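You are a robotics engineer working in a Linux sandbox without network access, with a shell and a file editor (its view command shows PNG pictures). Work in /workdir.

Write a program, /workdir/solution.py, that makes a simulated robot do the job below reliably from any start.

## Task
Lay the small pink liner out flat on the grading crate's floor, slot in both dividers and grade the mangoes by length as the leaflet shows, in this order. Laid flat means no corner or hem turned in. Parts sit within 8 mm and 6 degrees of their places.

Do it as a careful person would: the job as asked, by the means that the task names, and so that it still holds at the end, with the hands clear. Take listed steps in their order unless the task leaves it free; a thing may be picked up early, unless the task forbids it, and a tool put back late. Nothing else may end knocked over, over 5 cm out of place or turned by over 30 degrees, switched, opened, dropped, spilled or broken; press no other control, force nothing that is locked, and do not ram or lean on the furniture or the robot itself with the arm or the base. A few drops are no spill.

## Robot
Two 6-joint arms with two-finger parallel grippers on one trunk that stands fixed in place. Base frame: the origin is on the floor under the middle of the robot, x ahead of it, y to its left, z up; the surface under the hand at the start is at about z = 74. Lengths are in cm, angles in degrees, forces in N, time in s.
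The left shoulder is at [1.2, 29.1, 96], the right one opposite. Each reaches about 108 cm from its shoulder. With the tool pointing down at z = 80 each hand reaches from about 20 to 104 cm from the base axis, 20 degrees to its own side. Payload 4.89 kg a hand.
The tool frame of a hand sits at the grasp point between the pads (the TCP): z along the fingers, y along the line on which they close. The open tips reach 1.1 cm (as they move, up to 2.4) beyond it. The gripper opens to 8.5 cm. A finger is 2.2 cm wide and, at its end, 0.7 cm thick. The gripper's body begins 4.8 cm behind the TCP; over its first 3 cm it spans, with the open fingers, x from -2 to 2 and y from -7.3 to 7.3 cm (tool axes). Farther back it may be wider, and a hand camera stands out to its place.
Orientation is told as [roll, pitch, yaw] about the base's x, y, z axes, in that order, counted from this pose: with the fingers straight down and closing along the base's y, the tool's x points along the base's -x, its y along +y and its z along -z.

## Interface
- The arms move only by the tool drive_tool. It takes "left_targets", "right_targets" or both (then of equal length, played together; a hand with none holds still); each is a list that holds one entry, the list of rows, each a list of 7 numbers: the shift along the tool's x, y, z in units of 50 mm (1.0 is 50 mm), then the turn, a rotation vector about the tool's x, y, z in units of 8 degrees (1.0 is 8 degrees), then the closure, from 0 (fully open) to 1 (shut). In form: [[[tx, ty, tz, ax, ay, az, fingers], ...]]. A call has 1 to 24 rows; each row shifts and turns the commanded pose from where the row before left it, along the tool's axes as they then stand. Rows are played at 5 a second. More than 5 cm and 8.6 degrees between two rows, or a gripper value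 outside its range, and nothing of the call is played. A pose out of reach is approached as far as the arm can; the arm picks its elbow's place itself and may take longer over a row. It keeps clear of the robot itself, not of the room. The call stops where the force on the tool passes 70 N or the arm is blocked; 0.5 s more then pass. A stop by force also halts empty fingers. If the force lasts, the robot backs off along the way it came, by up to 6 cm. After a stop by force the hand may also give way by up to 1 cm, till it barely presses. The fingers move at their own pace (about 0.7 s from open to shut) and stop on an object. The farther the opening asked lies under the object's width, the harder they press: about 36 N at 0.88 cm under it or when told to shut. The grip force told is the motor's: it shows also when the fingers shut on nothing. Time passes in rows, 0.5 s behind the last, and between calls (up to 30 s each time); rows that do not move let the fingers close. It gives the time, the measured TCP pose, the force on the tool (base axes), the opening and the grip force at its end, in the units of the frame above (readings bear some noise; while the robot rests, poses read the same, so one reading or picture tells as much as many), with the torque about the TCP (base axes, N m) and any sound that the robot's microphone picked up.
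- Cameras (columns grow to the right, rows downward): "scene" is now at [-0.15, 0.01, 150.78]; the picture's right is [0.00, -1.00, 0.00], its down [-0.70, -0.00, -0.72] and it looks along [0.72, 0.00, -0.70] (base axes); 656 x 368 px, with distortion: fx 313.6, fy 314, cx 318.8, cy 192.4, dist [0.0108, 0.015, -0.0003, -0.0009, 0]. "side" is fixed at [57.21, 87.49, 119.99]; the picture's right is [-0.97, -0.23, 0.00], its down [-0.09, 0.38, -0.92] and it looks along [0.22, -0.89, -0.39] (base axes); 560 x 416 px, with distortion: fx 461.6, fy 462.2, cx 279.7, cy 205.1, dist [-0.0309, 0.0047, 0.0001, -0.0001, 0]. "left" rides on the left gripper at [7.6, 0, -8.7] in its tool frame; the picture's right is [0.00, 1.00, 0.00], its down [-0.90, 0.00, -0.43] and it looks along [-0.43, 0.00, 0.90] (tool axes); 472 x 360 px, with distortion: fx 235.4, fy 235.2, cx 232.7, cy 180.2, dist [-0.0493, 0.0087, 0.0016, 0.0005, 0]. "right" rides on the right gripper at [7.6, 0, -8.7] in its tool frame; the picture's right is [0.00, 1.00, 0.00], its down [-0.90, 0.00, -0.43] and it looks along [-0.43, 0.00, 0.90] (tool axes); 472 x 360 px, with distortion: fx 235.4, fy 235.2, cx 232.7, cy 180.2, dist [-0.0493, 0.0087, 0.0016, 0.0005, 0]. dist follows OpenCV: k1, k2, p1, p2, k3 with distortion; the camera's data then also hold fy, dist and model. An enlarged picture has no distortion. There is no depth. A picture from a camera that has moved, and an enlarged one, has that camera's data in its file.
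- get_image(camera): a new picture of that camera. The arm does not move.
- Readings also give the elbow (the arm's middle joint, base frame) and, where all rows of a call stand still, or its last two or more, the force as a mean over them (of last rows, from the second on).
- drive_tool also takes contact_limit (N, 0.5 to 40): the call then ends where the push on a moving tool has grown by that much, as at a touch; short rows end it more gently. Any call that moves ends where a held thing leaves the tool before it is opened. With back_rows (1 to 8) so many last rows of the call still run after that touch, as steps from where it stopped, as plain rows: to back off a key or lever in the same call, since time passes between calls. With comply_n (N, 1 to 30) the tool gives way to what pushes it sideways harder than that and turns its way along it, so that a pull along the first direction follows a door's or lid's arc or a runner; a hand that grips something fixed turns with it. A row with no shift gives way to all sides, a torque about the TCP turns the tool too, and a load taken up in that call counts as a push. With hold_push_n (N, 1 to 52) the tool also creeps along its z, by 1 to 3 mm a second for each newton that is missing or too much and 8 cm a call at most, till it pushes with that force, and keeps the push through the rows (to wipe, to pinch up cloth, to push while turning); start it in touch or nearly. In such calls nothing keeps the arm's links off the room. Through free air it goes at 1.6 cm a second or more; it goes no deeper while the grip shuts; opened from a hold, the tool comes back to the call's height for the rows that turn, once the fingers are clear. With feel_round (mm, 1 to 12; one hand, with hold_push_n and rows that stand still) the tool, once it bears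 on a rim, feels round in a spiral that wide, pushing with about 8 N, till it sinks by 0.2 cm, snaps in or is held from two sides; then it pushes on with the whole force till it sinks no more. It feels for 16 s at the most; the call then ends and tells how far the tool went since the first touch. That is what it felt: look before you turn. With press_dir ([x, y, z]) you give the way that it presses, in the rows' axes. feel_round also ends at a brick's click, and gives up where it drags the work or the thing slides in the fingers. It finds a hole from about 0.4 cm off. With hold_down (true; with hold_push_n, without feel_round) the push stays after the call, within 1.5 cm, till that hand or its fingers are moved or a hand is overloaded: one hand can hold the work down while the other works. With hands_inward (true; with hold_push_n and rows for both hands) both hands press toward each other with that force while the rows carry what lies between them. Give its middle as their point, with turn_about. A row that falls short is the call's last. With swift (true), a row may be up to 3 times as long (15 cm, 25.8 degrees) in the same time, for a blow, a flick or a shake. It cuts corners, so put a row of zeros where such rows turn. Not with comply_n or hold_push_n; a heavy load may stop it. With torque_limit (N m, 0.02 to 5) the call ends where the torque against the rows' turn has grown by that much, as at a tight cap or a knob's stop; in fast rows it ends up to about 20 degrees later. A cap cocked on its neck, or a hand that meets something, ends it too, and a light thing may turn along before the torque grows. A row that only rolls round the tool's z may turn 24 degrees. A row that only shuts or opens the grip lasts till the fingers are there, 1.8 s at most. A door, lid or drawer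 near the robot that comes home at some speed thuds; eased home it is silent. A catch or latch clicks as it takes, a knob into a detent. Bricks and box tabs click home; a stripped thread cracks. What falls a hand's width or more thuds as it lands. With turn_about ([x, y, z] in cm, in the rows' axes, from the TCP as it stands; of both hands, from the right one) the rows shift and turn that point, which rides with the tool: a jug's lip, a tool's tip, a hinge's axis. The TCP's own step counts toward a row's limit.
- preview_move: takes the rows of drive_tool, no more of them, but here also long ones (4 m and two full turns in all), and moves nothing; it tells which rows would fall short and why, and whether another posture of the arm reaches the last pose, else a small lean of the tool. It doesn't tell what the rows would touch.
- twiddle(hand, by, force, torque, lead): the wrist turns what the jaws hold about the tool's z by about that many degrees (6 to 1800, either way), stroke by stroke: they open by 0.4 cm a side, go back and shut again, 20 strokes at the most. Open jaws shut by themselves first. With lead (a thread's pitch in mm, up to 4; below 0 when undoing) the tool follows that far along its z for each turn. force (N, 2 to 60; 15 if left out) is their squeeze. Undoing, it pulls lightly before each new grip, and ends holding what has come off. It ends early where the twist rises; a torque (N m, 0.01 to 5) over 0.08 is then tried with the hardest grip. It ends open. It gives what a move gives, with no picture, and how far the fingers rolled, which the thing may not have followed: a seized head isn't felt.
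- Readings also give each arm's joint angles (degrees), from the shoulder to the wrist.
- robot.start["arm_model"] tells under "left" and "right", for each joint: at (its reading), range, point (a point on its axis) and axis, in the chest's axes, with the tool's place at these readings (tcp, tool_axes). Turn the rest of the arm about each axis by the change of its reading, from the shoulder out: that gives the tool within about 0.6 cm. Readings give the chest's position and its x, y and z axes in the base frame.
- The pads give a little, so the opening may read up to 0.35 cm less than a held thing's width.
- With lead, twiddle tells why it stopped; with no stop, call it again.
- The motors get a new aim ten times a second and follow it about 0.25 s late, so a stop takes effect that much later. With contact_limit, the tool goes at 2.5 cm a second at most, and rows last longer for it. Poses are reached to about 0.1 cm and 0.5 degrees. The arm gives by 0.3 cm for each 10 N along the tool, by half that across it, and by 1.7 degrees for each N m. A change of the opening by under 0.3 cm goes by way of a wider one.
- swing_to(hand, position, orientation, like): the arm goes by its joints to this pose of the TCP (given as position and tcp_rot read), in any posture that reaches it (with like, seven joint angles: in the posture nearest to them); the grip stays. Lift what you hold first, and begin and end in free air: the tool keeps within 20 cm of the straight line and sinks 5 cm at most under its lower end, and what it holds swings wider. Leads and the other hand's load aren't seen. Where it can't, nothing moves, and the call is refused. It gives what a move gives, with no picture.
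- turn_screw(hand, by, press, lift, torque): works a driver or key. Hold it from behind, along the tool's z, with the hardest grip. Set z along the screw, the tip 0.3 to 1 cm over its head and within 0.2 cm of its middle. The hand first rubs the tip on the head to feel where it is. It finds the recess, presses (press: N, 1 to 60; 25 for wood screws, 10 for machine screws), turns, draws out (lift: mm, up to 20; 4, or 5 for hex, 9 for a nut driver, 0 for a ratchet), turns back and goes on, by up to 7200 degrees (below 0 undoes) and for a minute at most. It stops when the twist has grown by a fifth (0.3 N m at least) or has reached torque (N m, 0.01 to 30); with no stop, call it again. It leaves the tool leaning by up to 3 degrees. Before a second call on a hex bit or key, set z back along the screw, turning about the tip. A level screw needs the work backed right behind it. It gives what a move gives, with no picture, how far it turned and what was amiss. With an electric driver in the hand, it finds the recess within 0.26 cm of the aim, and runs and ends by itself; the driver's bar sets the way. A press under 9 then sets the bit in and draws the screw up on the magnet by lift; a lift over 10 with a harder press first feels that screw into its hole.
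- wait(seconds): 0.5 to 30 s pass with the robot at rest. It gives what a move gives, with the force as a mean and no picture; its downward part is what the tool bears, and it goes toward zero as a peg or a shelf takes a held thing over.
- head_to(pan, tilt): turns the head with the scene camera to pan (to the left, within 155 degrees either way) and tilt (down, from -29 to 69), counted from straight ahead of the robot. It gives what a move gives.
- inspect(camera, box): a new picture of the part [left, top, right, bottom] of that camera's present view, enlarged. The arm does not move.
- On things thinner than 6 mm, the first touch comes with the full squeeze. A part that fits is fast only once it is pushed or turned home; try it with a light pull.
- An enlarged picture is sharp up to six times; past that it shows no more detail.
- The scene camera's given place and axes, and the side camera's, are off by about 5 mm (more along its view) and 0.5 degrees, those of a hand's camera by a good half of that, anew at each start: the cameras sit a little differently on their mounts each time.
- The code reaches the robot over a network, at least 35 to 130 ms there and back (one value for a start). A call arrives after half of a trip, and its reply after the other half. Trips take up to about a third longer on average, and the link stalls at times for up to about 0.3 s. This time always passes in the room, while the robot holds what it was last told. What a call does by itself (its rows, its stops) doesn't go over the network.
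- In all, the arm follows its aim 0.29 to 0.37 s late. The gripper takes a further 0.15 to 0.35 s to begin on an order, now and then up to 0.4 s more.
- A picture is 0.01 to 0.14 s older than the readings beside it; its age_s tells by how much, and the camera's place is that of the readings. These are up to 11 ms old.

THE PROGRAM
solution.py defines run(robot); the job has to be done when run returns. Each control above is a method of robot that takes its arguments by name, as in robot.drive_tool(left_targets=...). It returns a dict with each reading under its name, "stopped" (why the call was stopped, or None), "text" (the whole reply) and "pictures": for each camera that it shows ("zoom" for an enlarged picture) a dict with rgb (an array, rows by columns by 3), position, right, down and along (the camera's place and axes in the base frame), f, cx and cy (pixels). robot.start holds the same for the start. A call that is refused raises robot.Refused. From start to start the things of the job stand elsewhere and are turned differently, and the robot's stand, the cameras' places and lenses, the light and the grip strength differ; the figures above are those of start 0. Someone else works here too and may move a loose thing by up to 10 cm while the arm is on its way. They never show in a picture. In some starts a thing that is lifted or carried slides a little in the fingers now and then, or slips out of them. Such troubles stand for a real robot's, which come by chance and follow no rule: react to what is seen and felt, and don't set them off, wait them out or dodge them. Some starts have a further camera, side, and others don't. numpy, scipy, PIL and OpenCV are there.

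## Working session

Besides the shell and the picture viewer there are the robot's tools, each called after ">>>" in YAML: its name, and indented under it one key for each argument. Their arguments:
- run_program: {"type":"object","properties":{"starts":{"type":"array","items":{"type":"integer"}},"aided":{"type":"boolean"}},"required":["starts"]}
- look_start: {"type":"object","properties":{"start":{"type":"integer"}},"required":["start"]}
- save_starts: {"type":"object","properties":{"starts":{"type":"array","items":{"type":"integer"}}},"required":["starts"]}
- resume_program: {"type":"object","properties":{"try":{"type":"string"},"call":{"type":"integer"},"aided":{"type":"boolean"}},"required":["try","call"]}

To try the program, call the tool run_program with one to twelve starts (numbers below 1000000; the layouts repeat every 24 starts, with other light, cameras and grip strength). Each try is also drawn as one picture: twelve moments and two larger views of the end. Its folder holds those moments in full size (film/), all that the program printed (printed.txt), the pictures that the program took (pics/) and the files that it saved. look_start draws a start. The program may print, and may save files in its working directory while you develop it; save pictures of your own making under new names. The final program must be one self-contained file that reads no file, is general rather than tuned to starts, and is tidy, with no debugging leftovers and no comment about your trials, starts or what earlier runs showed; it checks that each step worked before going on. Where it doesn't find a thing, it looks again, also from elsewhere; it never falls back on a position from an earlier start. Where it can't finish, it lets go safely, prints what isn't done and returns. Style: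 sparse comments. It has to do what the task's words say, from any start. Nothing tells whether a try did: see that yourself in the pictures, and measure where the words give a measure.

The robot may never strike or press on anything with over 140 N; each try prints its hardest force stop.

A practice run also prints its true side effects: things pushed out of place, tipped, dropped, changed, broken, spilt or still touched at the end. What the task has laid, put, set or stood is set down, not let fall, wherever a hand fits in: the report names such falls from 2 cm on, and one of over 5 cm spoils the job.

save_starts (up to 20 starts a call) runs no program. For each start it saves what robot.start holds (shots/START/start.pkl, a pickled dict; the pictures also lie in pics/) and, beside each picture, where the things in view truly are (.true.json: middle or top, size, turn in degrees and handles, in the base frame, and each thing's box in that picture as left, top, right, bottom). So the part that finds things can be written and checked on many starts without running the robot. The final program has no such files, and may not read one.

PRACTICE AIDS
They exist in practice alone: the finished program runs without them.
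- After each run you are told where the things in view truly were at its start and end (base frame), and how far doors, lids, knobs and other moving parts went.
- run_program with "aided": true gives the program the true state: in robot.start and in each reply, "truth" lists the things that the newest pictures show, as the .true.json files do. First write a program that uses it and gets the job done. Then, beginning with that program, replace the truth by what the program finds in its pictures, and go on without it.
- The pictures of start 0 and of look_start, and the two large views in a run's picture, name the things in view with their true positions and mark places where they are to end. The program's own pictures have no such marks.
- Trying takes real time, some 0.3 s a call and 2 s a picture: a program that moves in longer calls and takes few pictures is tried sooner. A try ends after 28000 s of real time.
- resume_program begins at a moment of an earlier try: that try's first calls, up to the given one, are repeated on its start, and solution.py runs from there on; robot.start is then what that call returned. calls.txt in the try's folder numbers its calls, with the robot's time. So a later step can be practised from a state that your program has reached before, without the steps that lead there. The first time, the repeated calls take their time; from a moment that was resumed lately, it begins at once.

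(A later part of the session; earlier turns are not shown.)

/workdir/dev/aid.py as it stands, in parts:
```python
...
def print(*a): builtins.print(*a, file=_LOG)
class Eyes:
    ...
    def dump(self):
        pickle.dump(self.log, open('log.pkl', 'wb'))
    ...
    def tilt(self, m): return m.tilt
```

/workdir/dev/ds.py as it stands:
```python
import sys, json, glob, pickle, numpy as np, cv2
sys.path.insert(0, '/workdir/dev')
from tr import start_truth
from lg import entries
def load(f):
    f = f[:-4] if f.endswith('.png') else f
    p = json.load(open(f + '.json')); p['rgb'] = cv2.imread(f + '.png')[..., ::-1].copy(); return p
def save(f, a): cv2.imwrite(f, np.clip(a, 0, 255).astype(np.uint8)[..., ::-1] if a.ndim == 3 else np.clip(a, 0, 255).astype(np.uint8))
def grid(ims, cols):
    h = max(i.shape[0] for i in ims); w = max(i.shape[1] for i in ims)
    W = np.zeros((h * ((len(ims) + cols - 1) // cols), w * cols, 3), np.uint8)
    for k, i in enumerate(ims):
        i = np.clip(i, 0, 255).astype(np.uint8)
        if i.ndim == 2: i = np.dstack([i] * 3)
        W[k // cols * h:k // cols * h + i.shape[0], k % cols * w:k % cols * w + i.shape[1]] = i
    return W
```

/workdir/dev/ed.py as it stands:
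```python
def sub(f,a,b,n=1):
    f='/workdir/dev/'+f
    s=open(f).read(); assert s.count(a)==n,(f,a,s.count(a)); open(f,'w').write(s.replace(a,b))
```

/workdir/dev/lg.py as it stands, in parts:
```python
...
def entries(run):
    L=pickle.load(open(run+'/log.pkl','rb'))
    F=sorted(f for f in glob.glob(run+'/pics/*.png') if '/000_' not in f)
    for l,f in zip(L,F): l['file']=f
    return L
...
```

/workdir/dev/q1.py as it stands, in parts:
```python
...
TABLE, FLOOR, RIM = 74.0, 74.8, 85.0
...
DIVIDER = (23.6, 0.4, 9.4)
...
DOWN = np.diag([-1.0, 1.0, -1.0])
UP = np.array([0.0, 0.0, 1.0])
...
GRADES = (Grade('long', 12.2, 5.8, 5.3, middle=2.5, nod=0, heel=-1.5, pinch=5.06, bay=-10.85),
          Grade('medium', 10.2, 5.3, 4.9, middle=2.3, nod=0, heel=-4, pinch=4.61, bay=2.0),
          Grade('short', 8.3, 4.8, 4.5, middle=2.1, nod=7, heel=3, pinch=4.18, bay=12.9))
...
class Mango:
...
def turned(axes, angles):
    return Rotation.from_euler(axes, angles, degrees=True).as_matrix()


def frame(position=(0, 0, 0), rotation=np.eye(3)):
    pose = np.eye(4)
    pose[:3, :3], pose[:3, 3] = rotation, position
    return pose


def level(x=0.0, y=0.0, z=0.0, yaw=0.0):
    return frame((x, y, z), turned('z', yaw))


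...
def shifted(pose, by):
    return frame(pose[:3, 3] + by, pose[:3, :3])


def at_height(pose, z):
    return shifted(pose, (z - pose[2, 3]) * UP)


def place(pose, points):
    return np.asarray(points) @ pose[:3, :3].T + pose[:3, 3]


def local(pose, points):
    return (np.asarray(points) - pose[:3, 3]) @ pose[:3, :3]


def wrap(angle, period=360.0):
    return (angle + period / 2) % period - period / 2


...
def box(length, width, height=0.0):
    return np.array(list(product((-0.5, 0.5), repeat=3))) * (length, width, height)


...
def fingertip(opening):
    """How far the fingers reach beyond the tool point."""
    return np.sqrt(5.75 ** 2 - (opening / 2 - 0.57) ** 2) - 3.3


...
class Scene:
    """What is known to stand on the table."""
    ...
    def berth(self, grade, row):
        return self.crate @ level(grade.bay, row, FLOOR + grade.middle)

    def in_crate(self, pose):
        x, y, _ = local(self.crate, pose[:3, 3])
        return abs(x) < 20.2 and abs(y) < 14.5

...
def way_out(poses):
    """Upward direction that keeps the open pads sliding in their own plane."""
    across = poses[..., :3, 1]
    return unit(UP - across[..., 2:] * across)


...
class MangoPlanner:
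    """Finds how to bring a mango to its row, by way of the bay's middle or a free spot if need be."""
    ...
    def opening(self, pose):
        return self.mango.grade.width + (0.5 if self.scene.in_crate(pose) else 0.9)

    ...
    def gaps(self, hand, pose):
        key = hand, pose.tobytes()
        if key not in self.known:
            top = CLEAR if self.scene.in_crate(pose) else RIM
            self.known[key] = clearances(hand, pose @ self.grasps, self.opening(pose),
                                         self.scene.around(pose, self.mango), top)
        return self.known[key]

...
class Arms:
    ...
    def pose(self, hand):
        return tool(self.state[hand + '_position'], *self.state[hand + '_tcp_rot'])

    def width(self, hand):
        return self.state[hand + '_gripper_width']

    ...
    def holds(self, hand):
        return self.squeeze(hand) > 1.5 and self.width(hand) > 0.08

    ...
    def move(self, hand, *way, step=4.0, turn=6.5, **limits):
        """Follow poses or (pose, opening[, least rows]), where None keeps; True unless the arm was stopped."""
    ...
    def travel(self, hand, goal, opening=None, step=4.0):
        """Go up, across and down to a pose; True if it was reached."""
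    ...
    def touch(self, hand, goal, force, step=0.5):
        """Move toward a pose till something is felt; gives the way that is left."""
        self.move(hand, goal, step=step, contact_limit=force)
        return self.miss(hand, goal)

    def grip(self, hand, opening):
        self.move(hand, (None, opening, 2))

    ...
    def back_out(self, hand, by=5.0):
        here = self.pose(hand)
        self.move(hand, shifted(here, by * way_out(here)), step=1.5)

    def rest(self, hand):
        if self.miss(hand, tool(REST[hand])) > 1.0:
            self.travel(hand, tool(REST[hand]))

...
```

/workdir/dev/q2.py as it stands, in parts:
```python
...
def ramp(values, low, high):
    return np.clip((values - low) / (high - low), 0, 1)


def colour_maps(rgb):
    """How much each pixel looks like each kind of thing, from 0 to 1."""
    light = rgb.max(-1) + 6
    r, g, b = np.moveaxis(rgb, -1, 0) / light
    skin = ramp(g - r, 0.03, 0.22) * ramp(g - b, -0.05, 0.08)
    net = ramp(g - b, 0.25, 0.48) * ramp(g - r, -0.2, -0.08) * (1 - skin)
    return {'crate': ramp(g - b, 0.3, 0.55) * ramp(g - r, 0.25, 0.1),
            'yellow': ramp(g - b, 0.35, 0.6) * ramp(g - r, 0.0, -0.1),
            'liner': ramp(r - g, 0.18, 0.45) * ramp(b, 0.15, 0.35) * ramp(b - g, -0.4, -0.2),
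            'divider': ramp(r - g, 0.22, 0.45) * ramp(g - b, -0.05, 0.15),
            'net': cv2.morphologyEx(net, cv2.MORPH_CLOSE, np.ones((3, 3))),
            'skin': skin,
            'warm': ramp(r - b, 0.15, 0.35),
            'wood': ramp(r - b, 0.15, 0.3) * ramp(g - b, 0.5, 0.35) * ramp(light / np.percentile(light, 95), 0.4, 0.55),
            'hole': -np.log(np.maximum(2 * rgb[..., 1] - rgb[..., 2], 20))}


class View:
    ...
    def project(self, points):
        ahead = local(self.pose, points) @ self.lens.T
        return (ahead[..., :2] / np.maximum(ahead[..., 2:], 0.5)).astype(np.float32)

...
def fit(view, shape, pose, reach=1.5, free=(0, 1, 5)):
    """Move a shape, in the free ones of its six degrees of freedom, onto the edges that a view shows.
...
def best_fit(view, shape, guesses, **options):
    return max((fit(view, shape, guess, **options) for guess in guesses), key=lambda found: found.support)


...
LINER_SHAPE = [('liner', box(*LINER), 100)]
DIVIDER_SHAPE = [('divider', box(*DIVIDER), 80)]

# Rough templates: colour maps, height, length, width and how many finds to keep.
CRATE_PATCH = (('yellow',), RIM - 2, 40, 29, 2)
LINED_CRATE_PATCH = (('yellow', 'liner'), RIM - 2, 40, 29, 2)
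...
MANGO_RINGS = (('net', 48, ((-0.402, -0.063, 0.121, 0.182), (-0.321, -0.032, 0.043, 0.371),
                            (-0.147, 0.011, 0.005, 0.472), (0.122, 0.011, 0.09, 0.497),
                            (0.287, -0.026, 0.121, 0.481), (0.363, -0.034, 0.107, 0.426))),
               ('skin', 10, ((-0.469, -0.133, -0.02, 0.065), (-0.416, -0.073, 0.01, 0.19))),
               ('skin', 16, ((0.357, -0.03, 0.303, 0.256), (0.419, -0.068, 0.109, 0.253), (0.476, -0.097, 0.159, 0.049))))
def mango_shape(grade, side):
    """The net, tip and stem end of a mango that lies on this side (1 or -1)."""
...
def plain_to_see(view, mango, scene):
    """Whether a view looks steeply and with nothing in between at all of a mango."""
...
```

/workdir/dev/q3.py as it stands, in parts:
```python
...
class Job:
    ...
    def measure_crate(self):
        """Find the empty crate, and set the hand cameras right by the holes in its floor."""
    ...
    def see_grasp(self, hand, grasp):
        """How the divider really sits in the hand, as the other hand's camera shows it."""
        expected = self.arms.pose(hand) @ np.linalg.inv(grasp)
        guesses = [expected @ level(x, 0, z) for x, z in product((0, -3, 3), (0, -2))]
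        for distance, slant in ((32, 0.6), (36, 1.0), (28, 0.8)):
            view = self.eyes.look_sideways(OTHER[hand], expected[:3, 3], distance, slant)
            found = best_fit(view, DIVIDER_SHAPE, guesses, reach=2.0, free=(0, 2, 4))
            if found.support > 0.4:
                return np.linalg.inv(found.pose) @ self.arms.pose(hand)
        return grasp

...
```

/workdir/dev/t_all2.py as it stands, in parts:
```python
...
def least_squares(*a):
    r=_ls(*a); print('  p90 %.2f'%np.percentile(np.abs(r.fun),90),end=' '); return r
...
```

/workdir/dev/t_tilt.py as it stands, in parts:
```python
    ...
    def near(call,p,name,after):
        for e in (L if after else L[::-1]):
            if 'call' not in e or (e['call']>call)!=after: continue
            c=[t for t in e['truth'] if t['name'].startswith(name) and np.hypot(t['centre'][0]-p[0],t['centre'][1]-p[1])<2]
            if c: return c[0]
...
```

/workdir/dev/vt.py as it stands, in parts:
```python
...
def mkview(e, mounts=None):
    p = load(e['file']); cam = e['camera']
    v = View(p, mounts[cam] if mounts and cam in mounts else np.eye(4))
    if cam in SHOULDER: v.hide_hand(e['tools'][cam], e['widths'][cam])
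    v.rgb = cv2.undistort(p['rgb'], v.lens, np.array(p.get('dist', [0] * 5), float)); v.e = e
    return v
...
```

```bash
cd /workdir/dev; python3 - <<'E'
from ed import sub
sub('q2.py',"""    return {'crate':""","""    orange = ramp(r - g, 0.32, 0.5) * ramp(g - b, -0.05, 0.15)
    return {'crate':""")
sub('q2.py',"""            'net': cv2""","""            'orange': orange,
            'window': 1 - orange,
            'net': cv2""")
sub('q2.py',"""DIVIDER_SHAPE = [('divider', box(*DIVIDER), 80)]
""","""DIVIDER_SHAPE = [('divider', box(*DIVIDER), 80)]
DIVIDER_FACE = [('orange', box(*DIVIDER), 80)]
DIVIDER_WINDOWS = [('window', box(0.75, 0.01, 4.1) + (1.79 * k, 0, -0.55), 6) for k in range(-5, 6)]
""")
sub('q3.py',"""            found = best_fit(view, DIVIDER_SHAPE, guesses, reach=2.0, free=(0, 2, 4))
            if found.support > 0.4:""","""            rough = best_fit(view, DIVIDER_FACE, guesses, reach=2.0, free=(0, 2, 4))
            found = fit(view, DIVIDER_FACE + DIVIDER_WINDOWS, rough.pose, 0.7, free=(0, 2, 4))
            if found.support > 0.4:""")
E
cat t_tilt.py; cat t_bay.py
```

```text
import re,glob,sys,numpy as np,pickle
D=[]
for r in sorted(sum((glob.glob('runs/%s_*'%a) for a in sys.argv[1:]),[])):
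    L=pickle.load(open(r+'/log.pkl','rb'))
    def near(call,p,name,after):
        for e in (L if after else L[::-1]):
            if 'call' not in e or (e['call']>call)!=after: continue
            c=[t for t in e['truth'] if t['name'].startswith(name) and np.hypot(t['centre'][0]-p[0],t['centre'][1]-p[1])<2]
            if c: return c[0]
    lines=open(r+'/log.txt').read().split('\n')
    for i,l in enumerate(lines):
        m=re.search(r"CARRY (\w+) \(([-\d.]+) ([-\d.]+) ([\d.]+) ([-\d.]+)\) -> \(([-\d.]+) ([-\d.]+) ([\d.]+) ([-\d.]+)\).*\[\s*([-\d.]+)\s+([-\d.]+)\s+([-\d.]+)\] call (\d+)",l)
        if not m: continue
        v=list(map(float,m.groups()[1:])); c=int(v[-1])
        sd=[re.search(r"c(\d+) .*touch set_down left ([\d.]+) F (.*)",x) for x in lines[i:i+9]]; sd=[x for x in sd if x]
        gs=[re.search(r"'w ([\d.]+) of ([\d.]+)', ([\d.]+)",x) for x in lines[i:i+6]]; gs=[x for x in gs if x]
        if not sd: continue
        a=near(c,v[0:2],m[1],False); b=near(int(sd[0][1]),v[4:6],m[1],True)
        if not a or not b: print('?',r,l); continue
        yaw=np.radians(v[7]); d=np.array(b['centre'][:2])-v[4:6]; dx,dy=d@(np.cos(yaw),np.sin(yaw)),d@(-np.sin(yaw),np.cos(yaw))
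        roll=v[9]*(-1 if abs(v[10])>90 else 1)
        D.append((m[1],int(v[9]),int(abs(v[10])>90),int(v[8]),a['tilt'],b['tilt'],round(dx,1),round(dy,1),round((b['yaw']-v[7]+180)%360-180),float(gs[0][3]),float(sd[0][2]),r[-3:],c))
for g in ('long','medium','short'):
    print(g)
    for roll in sorted({d[1] for d in D if d[0]==g}):
        print('  roll',roll,' '.join('%d>%d(%.1f,%.1f,%d)'%(d[4],d[5],*d[6:9]) for d in D if d[0]==g and d[1]==roll))
pickle.dump(D,open('dev/tilt.pkl','wb'))
import sys; sys.path.insert(0,'dev')
from vt import *
np.set_printoptions(linewidth=200,suppress=True,precision=1)
ims=[]
for a in sys.argv[1:]:
    r,i=a.split(':'); e=entries('runs/'+r)[int(i)]; v=mkview(e,e.get('mounts')); items=[]; out=[]
    for t in e['truth']:
        if 'mango' not in t['name']: continue
        g=[g for g in GRADES if t['name'].startswith(g.name)][0]; P=level(*t['centre'],t['yaw'])
        if np.abs(v.project(P[:3,3][None])[0]-(236,180)).max()>150: continue
        f=fit(v,mango_shape(g,1),P); items+=[(place(f.pose,p),(255,0,0)) for _,p,_ in mango_shape(g,1)]
        out.append('%s t%d s%.2f e%s %.0f'%(g.name[:3],t['tilt'],f.support,local(P,f.pose[:3,3])[:2],wrap(yaw_of(f.pose)-t['yaw'])))
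    print(a,e['tag'],' | '.join(out))
    ims.append(draw(v,items,2,rot=False)[120:660,200:760])
while len(ims)%3: ims.append(ims[0]*0)
save('dev/m.png',np.vstack([np.hstack(ims[i:i+3]) for i in range(0,len(ims),3)]))
```

```bash
cd /workdir; cat > dev/t_roll0.py <<'E'
import sys; sys.path.insert(0,'dev')
from vt import *
D=[]
for r in sorted(glob.glob('runs/03[14]_*')+glob.glob('runs/046_*')):
    for k,e in enumerate(entries(r)):
        if e['tag'] not in ('look_into_bay','look_at'): continue
        v=None
        for t in e['truth']:
            if 'mango' not in t['name'] or 'centre' not in t: continue
            g=[g for g in GRADES if t['name'].startswith(g.name)][0]; T=level(*t['centre'],t['yaw'])
            v=v or mkview(e,e['mounts']); sc=pickle.loads(e['scene']); S=Scene(sc['crate'],sc['slotted'])
            if not plain_to_see(v,Mango(g,T),S): continue
            T=at_height(T,(FLOOR if S.in_crate(T) else TABLE)+g.middle)
            f=fit(v,mango_shape(g,1),T,1.0)
            c=v.project(f.pose[:3,3][None])[0].round().astype(int); 
            pad=np.pad(v.rgb,((80,80),(80,80),(0,0)))
            D.append(dict(run=r[5:],k=k,grade=g.name,tilt=t['tilt'],true=level(*t['centre'],t['yaw']),pose=f.pose,sup=f.support,cam=v.pose,lens=v.lens,c=c,crop=pad[c[1]:c[1]+160,c[0]:c[0]+160].copy(),crate=S.in_crate(T)))
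pickle.dump(D,open('dev/roll.pkl','wb')); print(len(D))
from collections import Counter
for g in GRADES: print(g.name,sorted(Counter(d['tilt'] for d in D if d['grade']==g.name).items()))
E
python3 dev/t_roll0.py
```

```text
3012
long [(5, 214), (6, 421), (7, 1), (10, 1), (12, 1), (13, 8), (14, 14), (15, 37), (16, 31), (17, 30), (18, 7), (19, 2), (30, 1)]
medium [(5, 6), (6, 919), (7, 1), (13, 10), (14, 21), (15, 20), (16, 25), (17, 24), (18, 8), (19, 16), (20, 5), (21, 4), (22, 1), (23, 3), (24, 1)]
short [(6, 16), (7, 16), (8, 1), (12, 1), (13, 6), (14, 146), (15, 64), (16, 724), (17, 168), (18, 28), (20, 5), (23, 3), (24, 1), (29, 1)]
```

```bash
cd /workdir; cat > dev/t_roll1.py <<'E'
import sys; sys.path.insert(0,'dev')
from vt import *
D=pickle.load(open('dev/roll.pkl','rb')); G={g.name:g for g in GRADES}
def unwrap(d,pose,res=0.05):
    g=G[d['grade']]; x,a=np.meshgrid(np.arange(-.55,.55,res/10)*g.length,np.radians(np.arange(70,-70,-1.)))
    rings=np.array(MANGO_RINGS[0][2]); f=lambda k:np.interp(x/g.length,rings[:,0],rings[:,k])
    P=np.stack([x,(f(1)+f(3)*np.sin(a))*g.width,(f(2)+f(3)*np.cos(a))*g.height],-1)@turned('y',g.nod).T
    q=local(d['cam'],place(pose,P))@d['lens'].T; q=(q[...,:2]/q[...,2:]-d['c']+80).astype(np.float32)
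    return cv2.remap(d['crop'],q,None,cv2.INTER_CUBIC)
if __name__=='__main__':
    ims=[]; rng=np.random.default_rng(0)
    for g,cls in (('long',((5,7),(13,19))),('medium',((5,7),(13,19))),('short',((14,17),(5,8)))):
        for lo,hi in cls:
            S=[d for d in D if d['grade']==g and lo<=d['tilt']<=hi and d['crate']]
            U=[unwrap(d,d['pose']) for d in S]
            ims+=[np.mean(U,0)]+[U[i] for i in rng.choice(len(U),5)]
    save('dev/m.png',grid(ims,6))
E
python3 dev/t_roll1.py
```

```text
(no output)
```

View /workdir/dev/m.png

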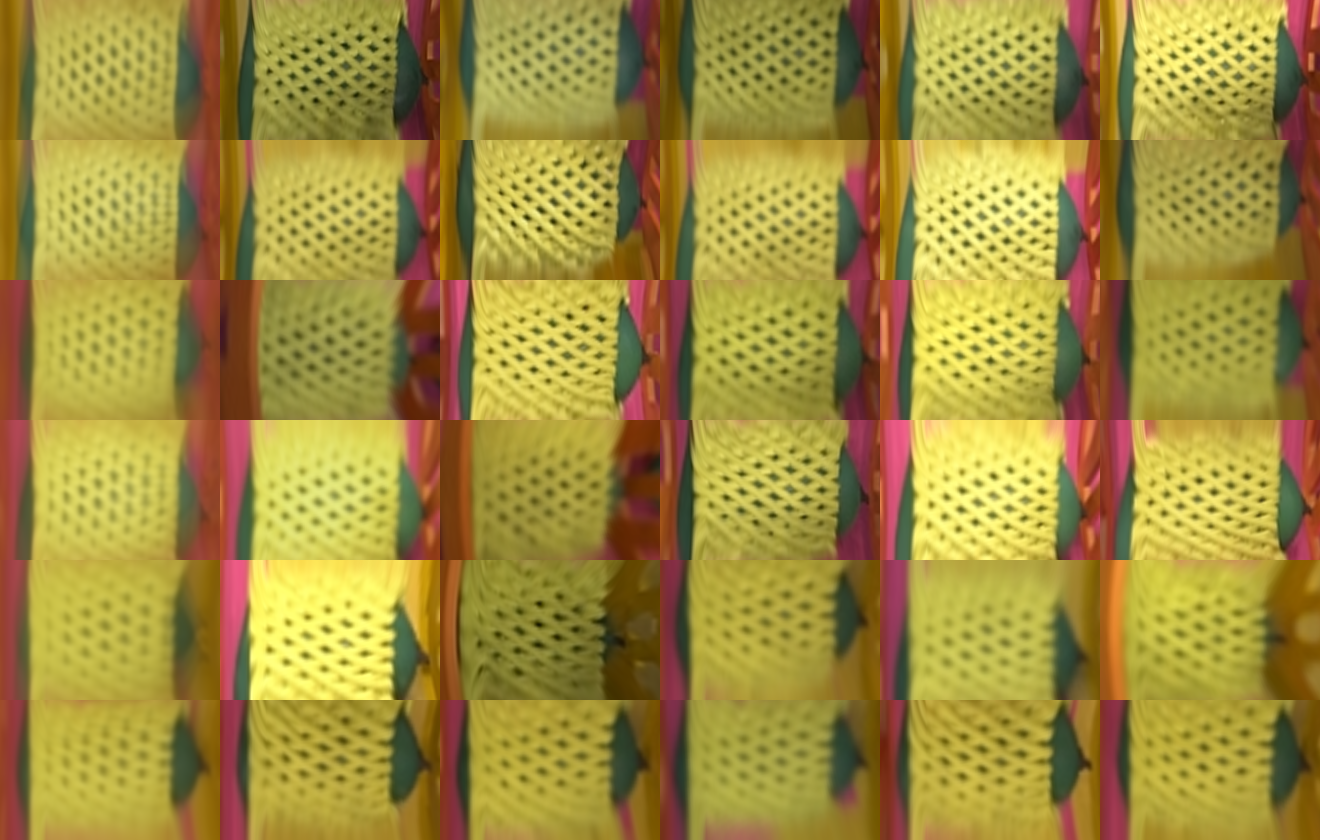

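```bash
cd /workdir; python3 - <<'E'
import pickle,numpy as np
L=pickle.load(open('runs/046_start206/log.pkl','rb'))
for t in L[-1]['truth']:
    if 'mango' in t['name']: print(t)
D=pickle.load(open('dev/tilt.pkl','rb'))
for d in D:
    if d[0]!='short' and (d[5]>8 or d[4]>8): print(d)
E
cat dev/x2.py | head -60; grep -n "CARRY" runs/046_start200/log.txt | head -3
```

```text
{'name': 'long netted mango', 'centre': [83.8, 7.9, 77.3], 'size': [12.2, 5.8, 5.3], 'yaw': -92.0, 'tilt': 5, 'foot_top_z': [74.0, 80.6]}
{'name': 'long netted mango', 'centre': [76.3, 8.0, 77.3], 'size': [12.2, 5.8, 5.3], 'yaw': -90.0, 'tilt': 14, 'foot_top_z': [73.9, 80.8]}
{'name': 'long netted mango', 'centre': [91.3, 7.8, 77.3], 'size': [12.2, 5.8, 5.3], 'yaw': -90.0, 'tilt': 5, 'foot_top_z': [74.0, 80.6]}
{'name': 'medium netted mango', 'centre': [84.1, -5.2, 77.1], 'size': [10.2, 5.3, 4.9], 'yaw': -90.0, 'tilt': 6, 'foot_top_z': [74.1, 80.1]}
{'name': 'medium netted mango', 'centre': [76.4, -5.0, 77.1], 'size': [10.2, 5.3, 4.9], 'yaw': -91.0, 'tilt': 6, 'foot_top_z': [74.1, 80.1]}
{'name': 'medium netted mango', 'centre': [91.5, -5.1, 77.1], 'size': [10.2, 5.3, 4.9], 'yaw': -90.0, 'tilt': 6, 'foot_top_z': [74.1, 80.2]}
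{'name': 'short netted mango', 'centre': [84.1, -16.1, 76.9], 'size': [8.3, 4.8, 4.5], 'yaw': -90.0, 'tilt': 14, 'foot_top_z': [74.1, 79.8]}
{'name': 'short netted mango', 'centre': [91.7, -15.6, 76.9], 'size': [8.3, 4.8, 4.5], 'yaw': -89.0, 'tilt': 17, 'foot_top_z': [74.0, 79.8]}
{'name': 'short netted mango', 'centre': [76.8, -15.8, 76.9], 'size': [8.3, 4.8, 4.5], 'yaw': -89.0, 'tilt': 17, 'foot_top_z': [74.0, 79.9]}
('long', 20, 1, 0, 6, 17, np.float64(0.5), np.float64(-0.8), 1, 11.1, 0.34, '200', 108)
('long', 24, 1, 0, 17, 17, np.float64(0.0), np.float64(-0.1), 0, 5.0, 0.17, '200', 122)
('long', 4, 0, 0, 6, 15, np.float64(0.2), np.float64(-0.5), 1, 11.1, 0.13, '200', 151)
('long', 4, 0, 0, 6, 15, np.float64(0.4), np.float64(-0.5), -2, 11.8, 0.17, '201', 132)
('long', 20, 1, 6, 15, 14, np.float64(-0.2), np.float64(-0.0), 0, 6.9, 0.23, '201', 146)
('long', 16, 0, 24, 6, 16, np.float64(0.1), np.float64(-0.6), 0, 12.5, 0.25, '203', 157)
('long', 0, 0, 12, 16, 17, np.float64(0.1), np.float64(-0.3), 0, 12.0, 0.18, '203', 173)
('medium', 20, 0, 0, 6, 15, np.float64(0.2), np.float64(-0.4), -1, 11.5, 0.17, '203', 219)
('medium', -24, 1, 0, 15, 17, np.float64(0.2), np.float64(-0.1), 0, 11.9, 0.23, '203', 232)
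('long', 24, 1, 6, 17, 14, np.float64(-0.1), np.float64(-0.1), 0, 5.1, 0.2, '206', 219)
('long', -24, 1, 0, 6, 15, np.float64(0.1), np.float64(0.2), -2, 11.0, 0.29, '207', 125)
('medium', 16, 1, 0, 6, 15, np.float64(0.3), np.float64(-0.6), -2, 13.3, 0.05, '208', 190)
('medium', 24, 1, 0, 15, 17, np.float64(0.2), np.float64(-0.1), 1, 5.5, 0.11, '208', 204)
('medium', 24, 0, 0, 6, 14, np.float64(-0.0), np.float64(-0.1), -2, 9.2, 0.1, '208', 219)
('medium', -24, 1, 0, 14, 6, np.float64(0.1), np.float64(-0.6), 0, 10.9, 0.2, '208', 232)
('long', -24, 0, 0, 17, 13, np.float64(0.3), np.float64(0.0), -1, 11.2, 0.13, '210', 187)
('medium', 24, 0, 0, 6, 13, np.float64(0.2), np.float64(-0.6), 1, 12.5, 0.27, '211', 181)
('medium', -24, 1, 0, 13, 21, np.float64(-0.1), np.float64(-0.3), 4, 14.2, 0.13, '211', 195)

def run(robot):
    a = Arms(robot); log = open('log.txt', 'w', buffering=1)
    TT = robot.get_image(camera='scene')['truth']
    cy = [t for t in TT if 'floor' in t['name']][0]['top'][1]
    T = [t for t in TT if 'mango' in t['name'] and t['centre'][1] < cy - 31 and t['centre'][0] < 95]
    a.rest('left')
    def g(o):
        a.grip('right', o)
        return '%.2f/%.0f' % (a.width('right'), a.squeeze('right'))
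    for k, t in enumerate(T):
        gr = [g_ for g_ in GRADES if t['name'].startswith(g_.name)][0]; W = gr.width
        W0 = W + {'short': 0.06, 'medium': -0.05, 'long': -0.12}[gr.name]
        P = tool(np.array(t['centre']) + (0, 0, fingertip(gr.width - 0.3) - 1.4), yaw=wrap(t['yaw'], 180))
        if not a.travel('right', shifted(P, 8 * UP), gr.width + 1): continue
        a.move('right', P, step=1)
        out = []
        for d in (0.7, 0.8, 0.9, 1.0, 1.1, 1.2)[:4 + k % 3 if len(T) == 5 else 3 + k % 2]:
            s = g(W0 - d); a.state = robot.wait(seconds=5); s += '>%.2f/%.0f' % (a.width('right'), a.squeeze('right')); g(W + 0.5)
            out.append('%.1f: %s ref %s' % (d, s, g(W0 - 0.7))); g(W + 0.5)
        print(k, gr.name, ' | '.join(out), file=log)
        g(W + 1.0)
        a.back_out('right')
51:  248 CARRY long (94.22 -49.70 76.5 -178.8) -> (71.66 -2.09 77.3 -90.3) right -0.45 [  0.  20. 180.] call 108
59:  289 CARRY long (71.01 -2.59 77.3 -89.2) -> (71.66 -2.09 77.3 -90.3) right -0.65 [  0.  24. 180.] call 122
67:  325 CARRY long (80.56 -60.32 76.5 -1.3) -> (86.86 -2.18 77.3 -90.3) right -0.48 [ 0. 24. -0.] call 136
```

```bash
cd /workdir; cat > dev/x4.py <<'E'


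def run(robot):
    a = Arms(robot); log = open('log.txt', 'w', buffering=1); h = 'right'
    a.rest('left'); a.rest('right')
    TT = robot.get_image(camera='scene')['truth']
    f = [t for t in TT if 'floor' in t['name']][0]; sc = Scene(level(*f['top'][:2], 0, f['yaw']))
    def see(near):
        T = [t for t in robot.get_image(camera=h)['truth'] if 'mango' in t['name']]
        return min(T, key=lambda t: np.linalg.norm(np.array(t['centre']) - near[:3, 3]))
    rng = np.random.default_rng(SEED)
    for gr in GRADES[:2]:
        t = min([t for t in TT if t['name'].startswith(gr.name)], key=lambda t: t['centre'][0]); W = gr.width
        B = sc.berth(gr, 0.1); G = frame((0, 0, fingertip(W - 0.3) - 1.4), DOWN)
        P = level(*t['centre'], t['yaw'])
        if abs(wrap(t['yaw'])) > 90: G = level(yaw=180) @ G
        a.travel(h, shifted(P @ G, 8 * UP), W + 0.9); a.move(h, P @ G, step=1); a.grip(h, gr.pinch)
        a.travel(h, shifted(B @ G, 3 * UP))
        for want in GRID(rng):
            H = shifted(B, 2.5 * UP); obs = []
            for r in ((0, 0), (10, 0), (0, 10)):
                R = turned('xy', r); a.move(h, (H @ frame(rotation=R) @ G, None, 2), step=1.5); obs.append((R, see(H)['tilt']))
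            def res(v): return [np.degrees(np.arccos((R @ turned('xy', v))[2, 2])) - k for R, k in obs]
            held = min((least_squares(res, x0) for x0 in ((5, 5), (-9, -9), (9, -9), (-9, 9))), key=lambda s: s.cost).x
            L = B @ frame(rotation=turned('xy', want) @ turned('xy', held).T) @ G
            a.move(h, shifted(L, UP), step=1.5)
            left = a.touch(h, shifted(L, -0.1 * UP), 5); F = a.state[h + '_force'][2]; t0 = see(B)
            a.grip(h, W + 0.5); a.back_out(h); a.move(h, (None, None, 5)); t = see(B)
            P = level(*t['centre'], t['yaw'])
            print(gr.name, 'held %.1f %.1f' % tuple(held), 'want', *want, 'left %.2f F %.1f' % (left, F), 'tilt', t0['tilt'], '>', t['tilt'],
                  'moved', *(local(B, t['centre']) - local(B, t0['centre'])).round(1), 'yaw', t['yaw'] - t0['yaw'], file=log)
            a.move(h, shifted(P @ G, 4 * UP), P @ G, step=1.5); a.grip(h, gr.pinch)
            if not a.holds(h): print('lost', file=log); break
        a.move(h, B @ G, step=1); a.grip(h, W + 0.5); a.back_out(h)
SEED = 0
def GRID(rng): return rng.permutation(list(product(range(-14, 15, 4), range(-8, 13, 4))))
E
cat dev/q1.py dev/x4.py > solution.py; sed -n 44,51p runs/046_start200/log.txt | cut -c1-120
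```

```text
  215 c94 p22 see_crate (79.17 -12.99 0.0 -90.3) err[-0.01 0.17 0.00 -0.3]  sup 0.82 seen 0.83
  215 c94 p22 slot_filled (True, '(79.12 -9.13 79.5 -0.3) err[0.22 -0.03 0.05 -0.3] cra t0')
  215 c94 p22 slot_filled (True, '(79.05 -20.88 79.5 -0.3) err[0.15 0.02 0.05 -0.3] cra t0')
  223 c99 p24 see_mangoes lon(69 -40) e[0.1 0.0 -1 t6] med(85 -39) e[-0.0 0.1 0 t6] med(67 -49) e[-0.0 0.1 0 t6] sho(67 
  230 c102 p25 see_mangoes lon(81 -60) e[0.1 0.1 0 t6] med(68 -49) e[0.2 0.0 1 t6] sho(67 -59) e[-0.1 -0.2 1 t16] sho(81
  244 c106 p26 see_mangoes lon(94 -50) e[-0.1 -0.0 0 t6] lon(80 -60) e[0.0 0.3 -1 t6] med(85 -39) e[-0.1 -0.0 0 t6] med(
  248 c108 p27 see_mangoes lon(94 -50) e[-0.1 0.0 0 t6] lon(81 -60) e[0.2 0.3 -1 t6] med(85 -39) e[-0.2 0.0 1 t6] med(95
  248 CARRY long (94.22 -49.70 76.5 -178.8) -> (71.66 -2.09 77.3 -90.3) right -0.45 [  0.  20. 180.] call 108
```

>>> resume_program:
  try: "046_start200"
  call: 106
  aided: true

```text
start 200: the program ran to its end; ended at 1796 s after 1457 calls; force stops 0; side effects: none; picture: runs/048_start200/film.png
truly, at the start (base frame, cm): small pink liner middle [80.0, 30.5, 74.1], its own corners [[63.9, 19.5, 74.0], [96.9, 20.7, 74.0], [96.1, 41.5, 74.0], [63.1, 40.4, 74.0]], 100% lying open; grading crate's floor top [79.0, -13.0, 74.8], turned -90.0 degrees; crate divider middle [81.1, 16.8, 79.1], turned -5.0 degrees; crate divider middle [80.8, 13.2, 79.1], turned -5.0 degrees; long netted mango middle [68.9, -40.2, 76.5], turned 4.0 degrees; long netted mango middle [94.1, -49.7, 76.5], turned -179.0 degrees; long netted mango middle [80.4, -60.4, 76.5], turned -1.0 degrees; medium netted mango middle [84.7, -39.1, 76.3], turned -173.0 degrees; medium netted mango middle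 [67.5, -49.1, 76.3], turned 7.0 degrees; medium netted mango middle [94.9, -62.1, 76.3], turned 28.0 degrees; short netted mango middle [96.3, -41.1, 76.1], turned -5.0 degrees; short netted mango middle [81.0, -51.5, 76.1], turned -167.0 degrees; short netted mango middle [67.0, -58.7, 76.1], turned 167.0 degrees; grading crate middle [79.0, -13.0, 79.5], turned -90.0 degrees; divider holder middle [80.9, 15.0, 75.1], turned -5.0 degrees
truly, at the end (base frame, cm): small pink liner middle [80.3, -13.2, 74.9], its own corners [[69.5, 3.1, 74.8], [70.1, -29.9, 74.8], [90.9, -29.3, 76.0], [90.3, 3.5, 74.8]], 100% lying open; grading crate's floor top [79.0, -13.1, 74.8], turned -90.0 degrees; crate divider middle [79.2, -9.2, 79.5], turned 0.0 degrees; crate divider middle [79.1, -20.9, 79.5], turned 0.0 degrees; long netted mango middle [79.3, -2.2, 77.3], turned -91.0 degrees; long netted mango middle [94.1, -49.7, 76.5], turned -179.0 degrees; long netted mango middle [80.4, -60.4, 76.5], turned -1.0 degrees; medium netted mango middle [84.7, -39.1, 76.3], turned -173.0 degrees; medium netted mango middle [78.9, -14.9, 77.1], turned -90.0 degrees; medium netted mango middle [94.9, -62.1, 76.3], turned 28.0 degrees; short netted mango middle [96.3, -41.1, 76.1], turned -5.0 degrees; short netted mango middle [81.0, -51.5, 76.1], turned -167.0 degrees; short netted mango middle [67.0, -58.7, 76.1], turned 167.0 degrees; grading crate middle [79.0, -13.1, 79.5], turned -90.0 degrees; divider holder middle [80.9, 15.0, 75.1], turned -5.0 degrees; grading leaflet middle [114.4, -16.6, 87.3], turned -94.0 degrees
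```

```bash
cd /workdir; cat runs/048_start200/log.txt
```

```text
long held 0.7 -11.9 want -14 8 left 0.82 F 0.7 tilt 15 > 17 moved -0.3 -1.4 -0.2 yaw -1.0
long held 17.0 -1.3 want -2 -8 left 0.63 F 0.5 tilt 8 > 16 moved 0.3 -0.6 -0.5 yaw 0.0
long held 15.9 -1.5 want -14 0 left 1.33 F -1.5 tilt 9 > 15 moved -0.3 -0.7 -1.1 yaw 8.0
long held 14.9 -1.8 want 14 -4 left 0.17 F 2.2 tilt 14 > 14 moved 0.2 -0.0 0.1 yaw 0.0
long held 15.7 -3.4 want -2 4 left 0.50 F -1.0 tilt 2 > 5 moved -0.2 -0.1 -0.2 yaw 0.0
long held -0.4 -5.5 want 6 8 left 0.53 F 0.9 tilt 8 > 17 moved -0.5 -0.6 -0.3 yaw 0.0
long held 16.5 -0.4 want -2 0 left 0.33 F 0.6 tilt 2 > 5 moved -0.1 0.0 -0.1 yaw 0.0
long held -2.6 -5.5 want -10 12 left 0.50 F -0.8 tilt 10 > 15 moved -0.2 -1.1 -0.3 yaw 3.0
long held 14.9 -1.8 want -14 -4 left 1.29 F -1.8 tilt 9 > 15 moved 0.1 -0.7 -1.0 yaw -1.0
long held 14.9 -1.8 want -2 -4 left 0.25 F 2.4 tilt 4 > 5 moved 0.0 0.0 0.0 yaw 0.0
long held -0.2 -5.0 want -10 8 left 0.40 F 0.8 tilt 12 > 15 moved -0.3 0.2 -0.2 yaw 0.0
long held -15.9 -1.4 want -2 8 left 0.53 F -0.8 tilt 6 > 5 moved -0.5 0.1 -0.3 yaw 0.0
long held -0.7 -7.3 want 2 8 left 0.70 F 0.5 tilt 6 > 5 moved -0.6 0.1 -0.3 yaw 0.0
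long held -1.2 -5.0 want -10 -8 left 0.18 F 2.1 tilt 12 > 15 moved 0.2 -1.0 -0.1 yaw -1.0
long held 14.5 -1.0 want 6 -8 left 0.17 F 2.1 tilt 10 > 17 moved 0.3 -0.4 0.0 yaw 1.0
long held 17.0 -1.3 want -14 4 left 1.32 F -0.7 tilt 7 > 15 moved -0.0 -0.7 -1.0 yaw 3.0
long held 14.9 -1.8 want 10 -8 left 0.12 F 1.7 tilt 11 > 17 moved 0.1 -0.3 0.0 yaw -1.0
long held 17.0 0.7 want 14 0 left 0.20 F 0.0 tilt 14 > 14 moved 0.1 -0.0 0.0 yaw 0.0
long held 13.9 -2.0 want -6 8 left 0.46 F 1.1 tilt 9 > 6 moved -0.3 -0.1 -0.3 yaw 1.0
long held 2.7 -5.6 want 6 12 left 0.40 F -1.9 tilt 4 > 6 moved -0.3 0.0 -0.2 yaw 0.0
long held 3.7 -4.3 want 14 4 left 0.35 F 1.2 tilt 14 > 17 moved -0.0 -0.2 -0.1 yaw 1.0
long held 17.0 -1.3 want -2 12 left 0.64 F 0.3 tilt 7 > 6 moved -0.6 -0.2 -0.3 yaw 0.0
long held 1.8 -5.0 want 2 4 left 0.41 F 0.2 tilt 4 > 6 moved -0.4 -0.1 -0.3 yaw 0.0
long held 1.8 -5.0 want -10 0 left 0.29 F 1.2 tilt 10 > 5 moved -0.2 -0.3 -0.1 yaw 2.0
long held 0.9 -5.0 want 10 -4 left 0.23 F 2.7 tilt 10 > 16 moved 0.1 -0.3 0.0 yaw 0.0
long held 15.0 0.1 want 14 8 left 0.39 F 0.1 tilt 14 > 17 moved -0.1 -0.1 -0.1 yaw -1.0
long held 17.0 -1.3 want -6 12 left 0.78 F -1.8 tilt 13 > 5 moved -0.5 -0.2 -0.7 yaw 0.0
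long held 1.8 -5.0 want -14 -8 left 0.17 F 1.0 tilt 15 > 16 moved -0.1 -1.3 -0.1 yaw -1.0
long held 15.9 -1.5 want 2 -8 left 0.28 F 2.6 tilt 8 > 5 moved 0.0 0.1 -0.1 yaw 1.0
long held 0.9 -5.0 want 2 -4 left 0.30 F 0.3 tilt 5 > 5 moved 0.0 0.0 0.0 yaw 0.0
long held 0.9 -5.0 want 6 0 left 0.35 F -0.5 tilt 6 > 5 moved -0.1 0.2 -0.1 yaw 1.0
long held 1.8 -5.0 want 2 0 left 0.22 F 0.9 tilt 2 > 5 moved -0.3 0.0 -0.2 yaw 1.0
long held 1.8 -5.0 want 14 -8 left 0.16 F 1.5 tilt 14 > 16 moved -0.0 -0.2 -0.1 yaw 0.0
long held 15.9 -1.5 want -10 4 left 0.43 F -0.9 tilt 10 > 16 moved -0.4 -0.7 -0.3 yaw 3.0
long held 17.4 -2.1 want 10 0 left 0.26 F 1.0 tilt 10 > 14 moved -0.0 -0.2 -0.1 yaw 0.0
long held 13.9 -2.0 want 10 8 left 0.44 F 0.4 tilt 10 > 14 moved -0.1 -0.3 -0.2 yaw 1.0
long held 13.9 -2.0 want -6 -4 left 0.20 F 0.6 tilt 7 > 5 moved -0.0 -0.2 0.0 yaw 1.0
long held -0.2 -5.0 want -6 -8 left 0.25 F -1.2 tilt 10 > 6 moved 0.1 -0.2 -0.1 yaw -1.0
long held -0.2 -5.0 want -10 -4 left 0.27 F -1.7 tilt 10 > 5 moved -0.1 -0.3 -0.1 yaw 0.0
long held -1.2 -5.4 want 10 4 left 0.40 F -0.6 tilt 11 > 14 moved -0.3 -0.2 -0.2 yaw 0.0
long held 13.9 -2.0 want 14 12 left 0.44 F 0.7 tilt 14 > 15 moved -0.0 -0.1 -0.1 yaw 0.0
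long held 15.0 0.1 want -14 12 left 0.79 F -0.3 tilt 16 > 14 moved -0.2 -0.9 -0.5 yaw 3.0
long held 15.9 -1.5 want -6 0 left 0.24 F 0.4 tilt 6 > 5 moved -0.2 -0.2 -0.1 yaw 0.0
long held -0.2 -5.0 want 2 12 left 0.56 F 1.0 tilt 6 > 5 moved -0.6 -0.1 -0.3 yaw -2.0
long held -0.2 -5.0 want 10 12 left 0.39 F 0.7 tilt 10 > 14 moved -0.2 -0.3 -0.2 yaw 1.0
long held 13.9 -2.0 want 6 4 left 0.36 F 0.9 tilt 7 > 14 moved -0.2 -0.3 -0.2 yaw 1.0
long held 14.5 -0.9 want -6 4 left 0.39 F -0.5 tilt 7 > 5 moved -0.4 -0.2 -0.2 yaw -1.0
long held -0.4 -5.5 want 6 -4 left 0.11 F 2.9 tilt 7 > 5 moved -0.1 0.2 0.0 yaw 1.0
medium held -0.1 -8.5 want -10 -4 left 0.14 F 2.6 tilt 10 > 6 moved -0.0 -0.4 -0.1 yaw 0.0
medium held -0.7 -6.0 want 10 -8 left 0.22 F 3.0 tilt 12 > 16 moved 0.2 -0.3 -0.1 yaw 0.0
medium held 14.9 -1.8 want -2 0 left 0.31 F 0.4 tilt 2 > 6 moved -0.3 -0.1 -0.1 yaw 1.0
medium held 1.4 -6.1 want -14 12 left 0.51 F 0.3 tilt 15 > 6 moved -0.6 -0.5 -0.4 yaw 3.0
medium held -0.7 -6.0 want -2 12 left 0.52 F 1.5 tilt 8 > 6 moved -0.4 -0.1 -0.3 yaw 2.0
medium held 1.4 -6.1 want -6 8 left 0.45 F 1.2 tilt 9 > 6 moved -0.5 -0.2 -0.3 yaw 4.0
medium held 0.4 -6.0 want 14 8 left 0.36 F 2.2 tilt 14 > 17 moved -0.1 -0.1 -0.1 yaw 0.0
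medium held 16.5 -0.5 want -14 -4 left 0.64 F 1.7 tilt 15 > 14 moved 0.3 -0.4 -0.5 yaw 6.0
medium held 13.9 -2.0 want 2 -8 left 0.14 F 3.6 tilt 8 > 6 moved 0.1 -0.1 0.0 yaw 0.0
medium held -0.7 -6.0 want 2 4 left 0.36 F 0.0 tilt 4 > 6 moved -0.5 0.0 -0.2 yaw 0.0
medium held 0.1 -6.5 want 10 4 left 0.36 F 1.4 tilt 10 > 14 moved -0.3 -0.2 -0.2 yaw 4.0
medium held 13.9 -2.0 want -6 -4 left 0.22 F -0.1 tilt 7 > 6 moved -0.0 -0.2 -0.1 yaw 3.0
medium held -1.7 -6.0 want 2 12 left 0.44 F -0.5 tilt 7 > 17 moved -0.3 -0.4 -0.3 yaw 5.0
medium held 17.0 -1.3 want 6 8 left 0.46 F 1.4 tilt 8 > 14 moved -0.0 -0.3 -0.2 yaw 2.0
medium held 14.9 -1.8 want -10 12 left 0.94 F 1.1 tilt 16 > 17 moved -0.5 -1.0 -0.9 yaw 19.0
medium held 17.0 -1.3 want -10 8 left 0.79 F -0.5 tilt 13 > 17 moved -0.3 -0.9 -0.7 yaw 9.0
medium held 17.0 -1.3 want 6 -4 left 0.15 F 2.0 tilt 7 > 6 moved 0.0 0.3 0.0 yaw -1.0
medium held 1.4 -6.1 want -10 0 left 0.26 F 0.7 tilt 10 > 7 moved -0.2 -0.6 -0.1 yaw 0.0
medium held 1.4 -6.1 want 10 -4 left 0.15 F 0.9 tilt 10 > 14 moved 0.2 -0.2 0.0 yaw 2.0
medium held 14.5 -0.9 want -10 4 left 0.46 F 1.1 tilt 10 > 6 moved -0.5 -0.4 -0.3 yaw 3.0
medium held 1.4 -6.1 want 6 0 left 0.30 F 1.0 tilt 6 > 6 moved -0.3 0.3 -0.1 yaw 2.0
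medium held -0.7 -6.0 want -2 8 left 0.48 F -0.1 tilt 8 > 16 moved -0.4 -0.7 -0.3 yaw 1.0
medium held 15.9 -1.5 want -2 -4 left 0.20 F 0.1 tilt 5 > 6 moved 0.1 0.1 -0.1 yaw 1.0
medium held -1.7 -6.0 want -10 -8 left 0.30 F -0.5 tilt 12 > 15 moved 0.1 -0.9 -0.1 yaw 0.0
medium held 13.9 -2.0 want -6 0 left 0.31 F 0.0 tilt 5 > 6 moved -0.3 -0.1 -0.1 yaw 2.0
medium held 0.4 -6.0 want 14 12 left 0.65 F -0.7 tilt 14 > 14 moved -0.1 0.0 -0.4 yaw -1.0
medium held 12.9 -2.2 want 14 -8 left 0.11 F 2.8 tilt 14 > 14 moved -0.0 -0.1 0.0 yaw 0.0
medium held 14.0 -0.3 want 10 8 left 0.34 F 0.7 tilt 11 > 17 moved -0.0 -0.3 -0.1 yaw 2.0
medium held 17.0 -1.3 want -14 8 left 1.17 F 0.3 tilt 16 > 15 moved -0.1 -0.9 -0.9 yaw 5.0
medium held 14.5 -0.9 want 2 -4 left 0.12 F 1.8 tilt 5 > 6 moved 0.1 -0.0 0.0 yaw 0.0
medium held -0.6 -5.5 want -14 -8 left 0.17 F 2.6 tilt 17 > 17 moved 0.2 0.1 0.0 yaw -1.0
medium held -16.0 0.4 want 6 4 left 0.38 F 0.2 tilt 6 > 17 moved -0.1 -0.5 -0.2 yaw 2.0
medium held 17.0 -1.3 want 10 0 left 0.31 F -0.4 tilt 10 > 17 moved -0.0 -0.2 -0.1 yaw 2.0
medium held 16.5 -0.4 want 14 0 left 0.22 F 1.3 tilt 14 > 14 moved 0.0 0.0 0.0 yaw 0.0
medium held 15.0 0.1 want -2 4 left 0.27 F 0.1 tilt 3 > 6 moved -0.3 0.1 -0.2 yaw 1.0
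medium held -0.7 -6.0 want -14 4 left 0.34 F -0.3 tilt 15 > 14 moved -0.2 -1.1 -0.2 yaw -2.0
medium held 13.9 -2.0 want 10 12 left 0.38 F 0.6 tilt 11 > 17 moved -0.2 -0.3 -0.1 yaw 2.0
medium held 17.0 -1.3 want 2 0 left 0.30 F 0.4 tilt 2 > 6 moved -0.2 -0.1 -0.1 yaw -1.0
medium held 4.3 -4.4 want -6 4 left 0.29 F 0.6 tilt 7 > 17 moved -0.3 -0.5 -0.2 yaw 1.0
medium held 16.4 -2.5 want 6 -8 left 0.13 F 0.8 tilt 8 > 17 moved 0.3 -0.4 -0.1 yaw 1.0
medium held 17.8 -3.2 want -14 0 left 0.69 F 1.1 tilt 14 > 6 moved -0.4 -0.7 -0.6 yaw 3.0
medium held 0.4 -6.0 want 6 12 left 0.81 F 0.8 tilt 8 > 17 moved -0.1 -0.4 -0.2 yaw 4.0
medium held 17.0 -1.3 want 14 4 left 0.43 F 0.7 tilt 14 > 15 moved 0.0 0.0 -0.2 yaw 0.0
medium held 14.9 -1.8 want 14 -4 left 0.12 F 1.3 tilt 14 > 17 moved 0.1 -0.2 0.0 yaw 1.0
medium held 17.0 -1.3 want -6 12 left 0.70 F 1.1 tilt 12 > 6 moved -0.4 -0.5 -0.5 yaw 6.0
medium held 0.5 -7.1 want -6 -8 left 0.29 F 3.5 tilt 10 > 15 moved 0.2 -0.8 -0.1 yaw -1.0
medium held 14.9 -1.8 want 2 8 left 0.56 F 0.3 tilt 8 > 6 moved -0.2 0.0 -0.3 yaw 2.0
medium held 1.9 -5.5 want -2 -8 left 0.12 F 0.6 tilt 8 > 6 moved 0.1 -0.2 0.0 yaw 1.0
```

```bash
cd /workdir; cat > dev/x5.py <<'E'


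def run(robot):
    import pickle
    job = Job(robot); a = job.arms; log = open('log.txt', 'w', buffering=1); h = 'right'; sc = job.scene; D = []
    job.measure_crate(); a.rest('left'); a.rest('right')
    TT = robot.get_image(camera='scene')['truth']
    GR = {g.name[:3]: g for g in GRADES}
    sc.mangoes = [Mango(GR[t['name'][:3]], level(*t['centre'], t['yaw'])) for t in TT if 'mango' in t['name']]
    def see(near):
        r = robot.get_image(camera=h); T = [t for t in r['truth'] if 'mango' in t['name']]
        return dict(min(T, key=lambda t: np.linalg.norm(np.array(t['centre']) - near[:3, 3])), pic=r['pictures'][h], tool=a.pose(h), width=a.width(h))
    rng = np.random.default_rng(int(robot.start['left_position'][0] * 100))
    M = [m for m in sc.mangoes if m.pose[0, 3] < 92]
    M = [m for m in M if m.grade.name != 'short'] * 3 + [m for m in M if m.grade.name == 'short']
    for n in range(42):
        m = M[n % len(M)]; gr = m.grade; pl = MangoPlanner(sc, m); W = pl.opening(m.pose); home = m.pose
        ok = np.flatnonzero((pl.gaps(h, m.pose) > 0.5) & (np.abs(pl.grasps[:, 0, 2]) < 0.55) & (pl.costs < 0.23))
        if not len(ok): continue
        G = pl.grasps[rng.choice(ok)]; u = rng.uniform(-0.3, 0.3); taking = m.pose @ G @ level(0, u)
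        if not a.travel(h, shifted(taking, 9 * way_out(taking)), W): continue
        a.touch(h, taking, 4, step=1.0); before = see(m.pose)
        a.grip(h, gr.pinch); after = see(m.pose)
        G2 = np.linalg.inv(at_height(level(*after['centre'], after['yaw']), home[2, 3])) @ a.pose(h)
        H = at_height(home, 85); obs = []
        for r in ((-10, 0), (10, 0), (0, 10)):
            R = turned('xy', r); a.move(h, (H @ frame(rotation=R) @ G2, None, 2), step=2.5)
            R = (np.linalg.inv(H) @ a.pose(h) @ np.linalg.inv(G2))[:3, :3]; obs.append((R, see(H)['tilt']))
        def res(v): return [np.degrees(np.arccos((R @ turned('xy', v))[2, 2])) - k for R, k in obs]
        held = min((least_squares(res, x0) for x0 in ((5, 5), (-9, -9), (9, -9), (-9, 9))), key=lambda s: s.cost).x
        want = (0, -5.5) if gr.name != 'short' else (16, -1)
        L = home @ frame(rotation=turned('xy', want) @ turned('xy', held).T) @ G2
        a.move(h, shifted(L, 3 * UP), step=2.5); a.touch(h, shifted(L, -0.1 * UP), 5); a.grip(h, W); a.back_out(h); end = see(home)
        m.pose = level(*end['centre'][:2], home[2, 3], end['yaw'])
        d = local(before['tool'], before['centre'])[1] * np.sign(G[1, 1])
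        print(gr.name, Rotation.from_matrix(G[:3, :3] @ DOWN).as_euler('yxz', degrees=True).round(), 'u %.2f off %.2f' % (u, d), 'tilt', before['tilt'], after['tilt'], 'held %.1f %.1f' % tuple(held), 'end', end['tilt'], file=log)
        D.append(dict(grade=gr.name, G=G, u=u, before=before, after=after, held=held, end=end['tilt'], home=home, mount=job.eyes.mounts[h]))
        pickle.dump(D, open('data.pkl', 'wb'))
E
cat dev/q1.py dev/q2.py dev/q3.py dev/x5.py > solution.py
```

```text
(no output)
```

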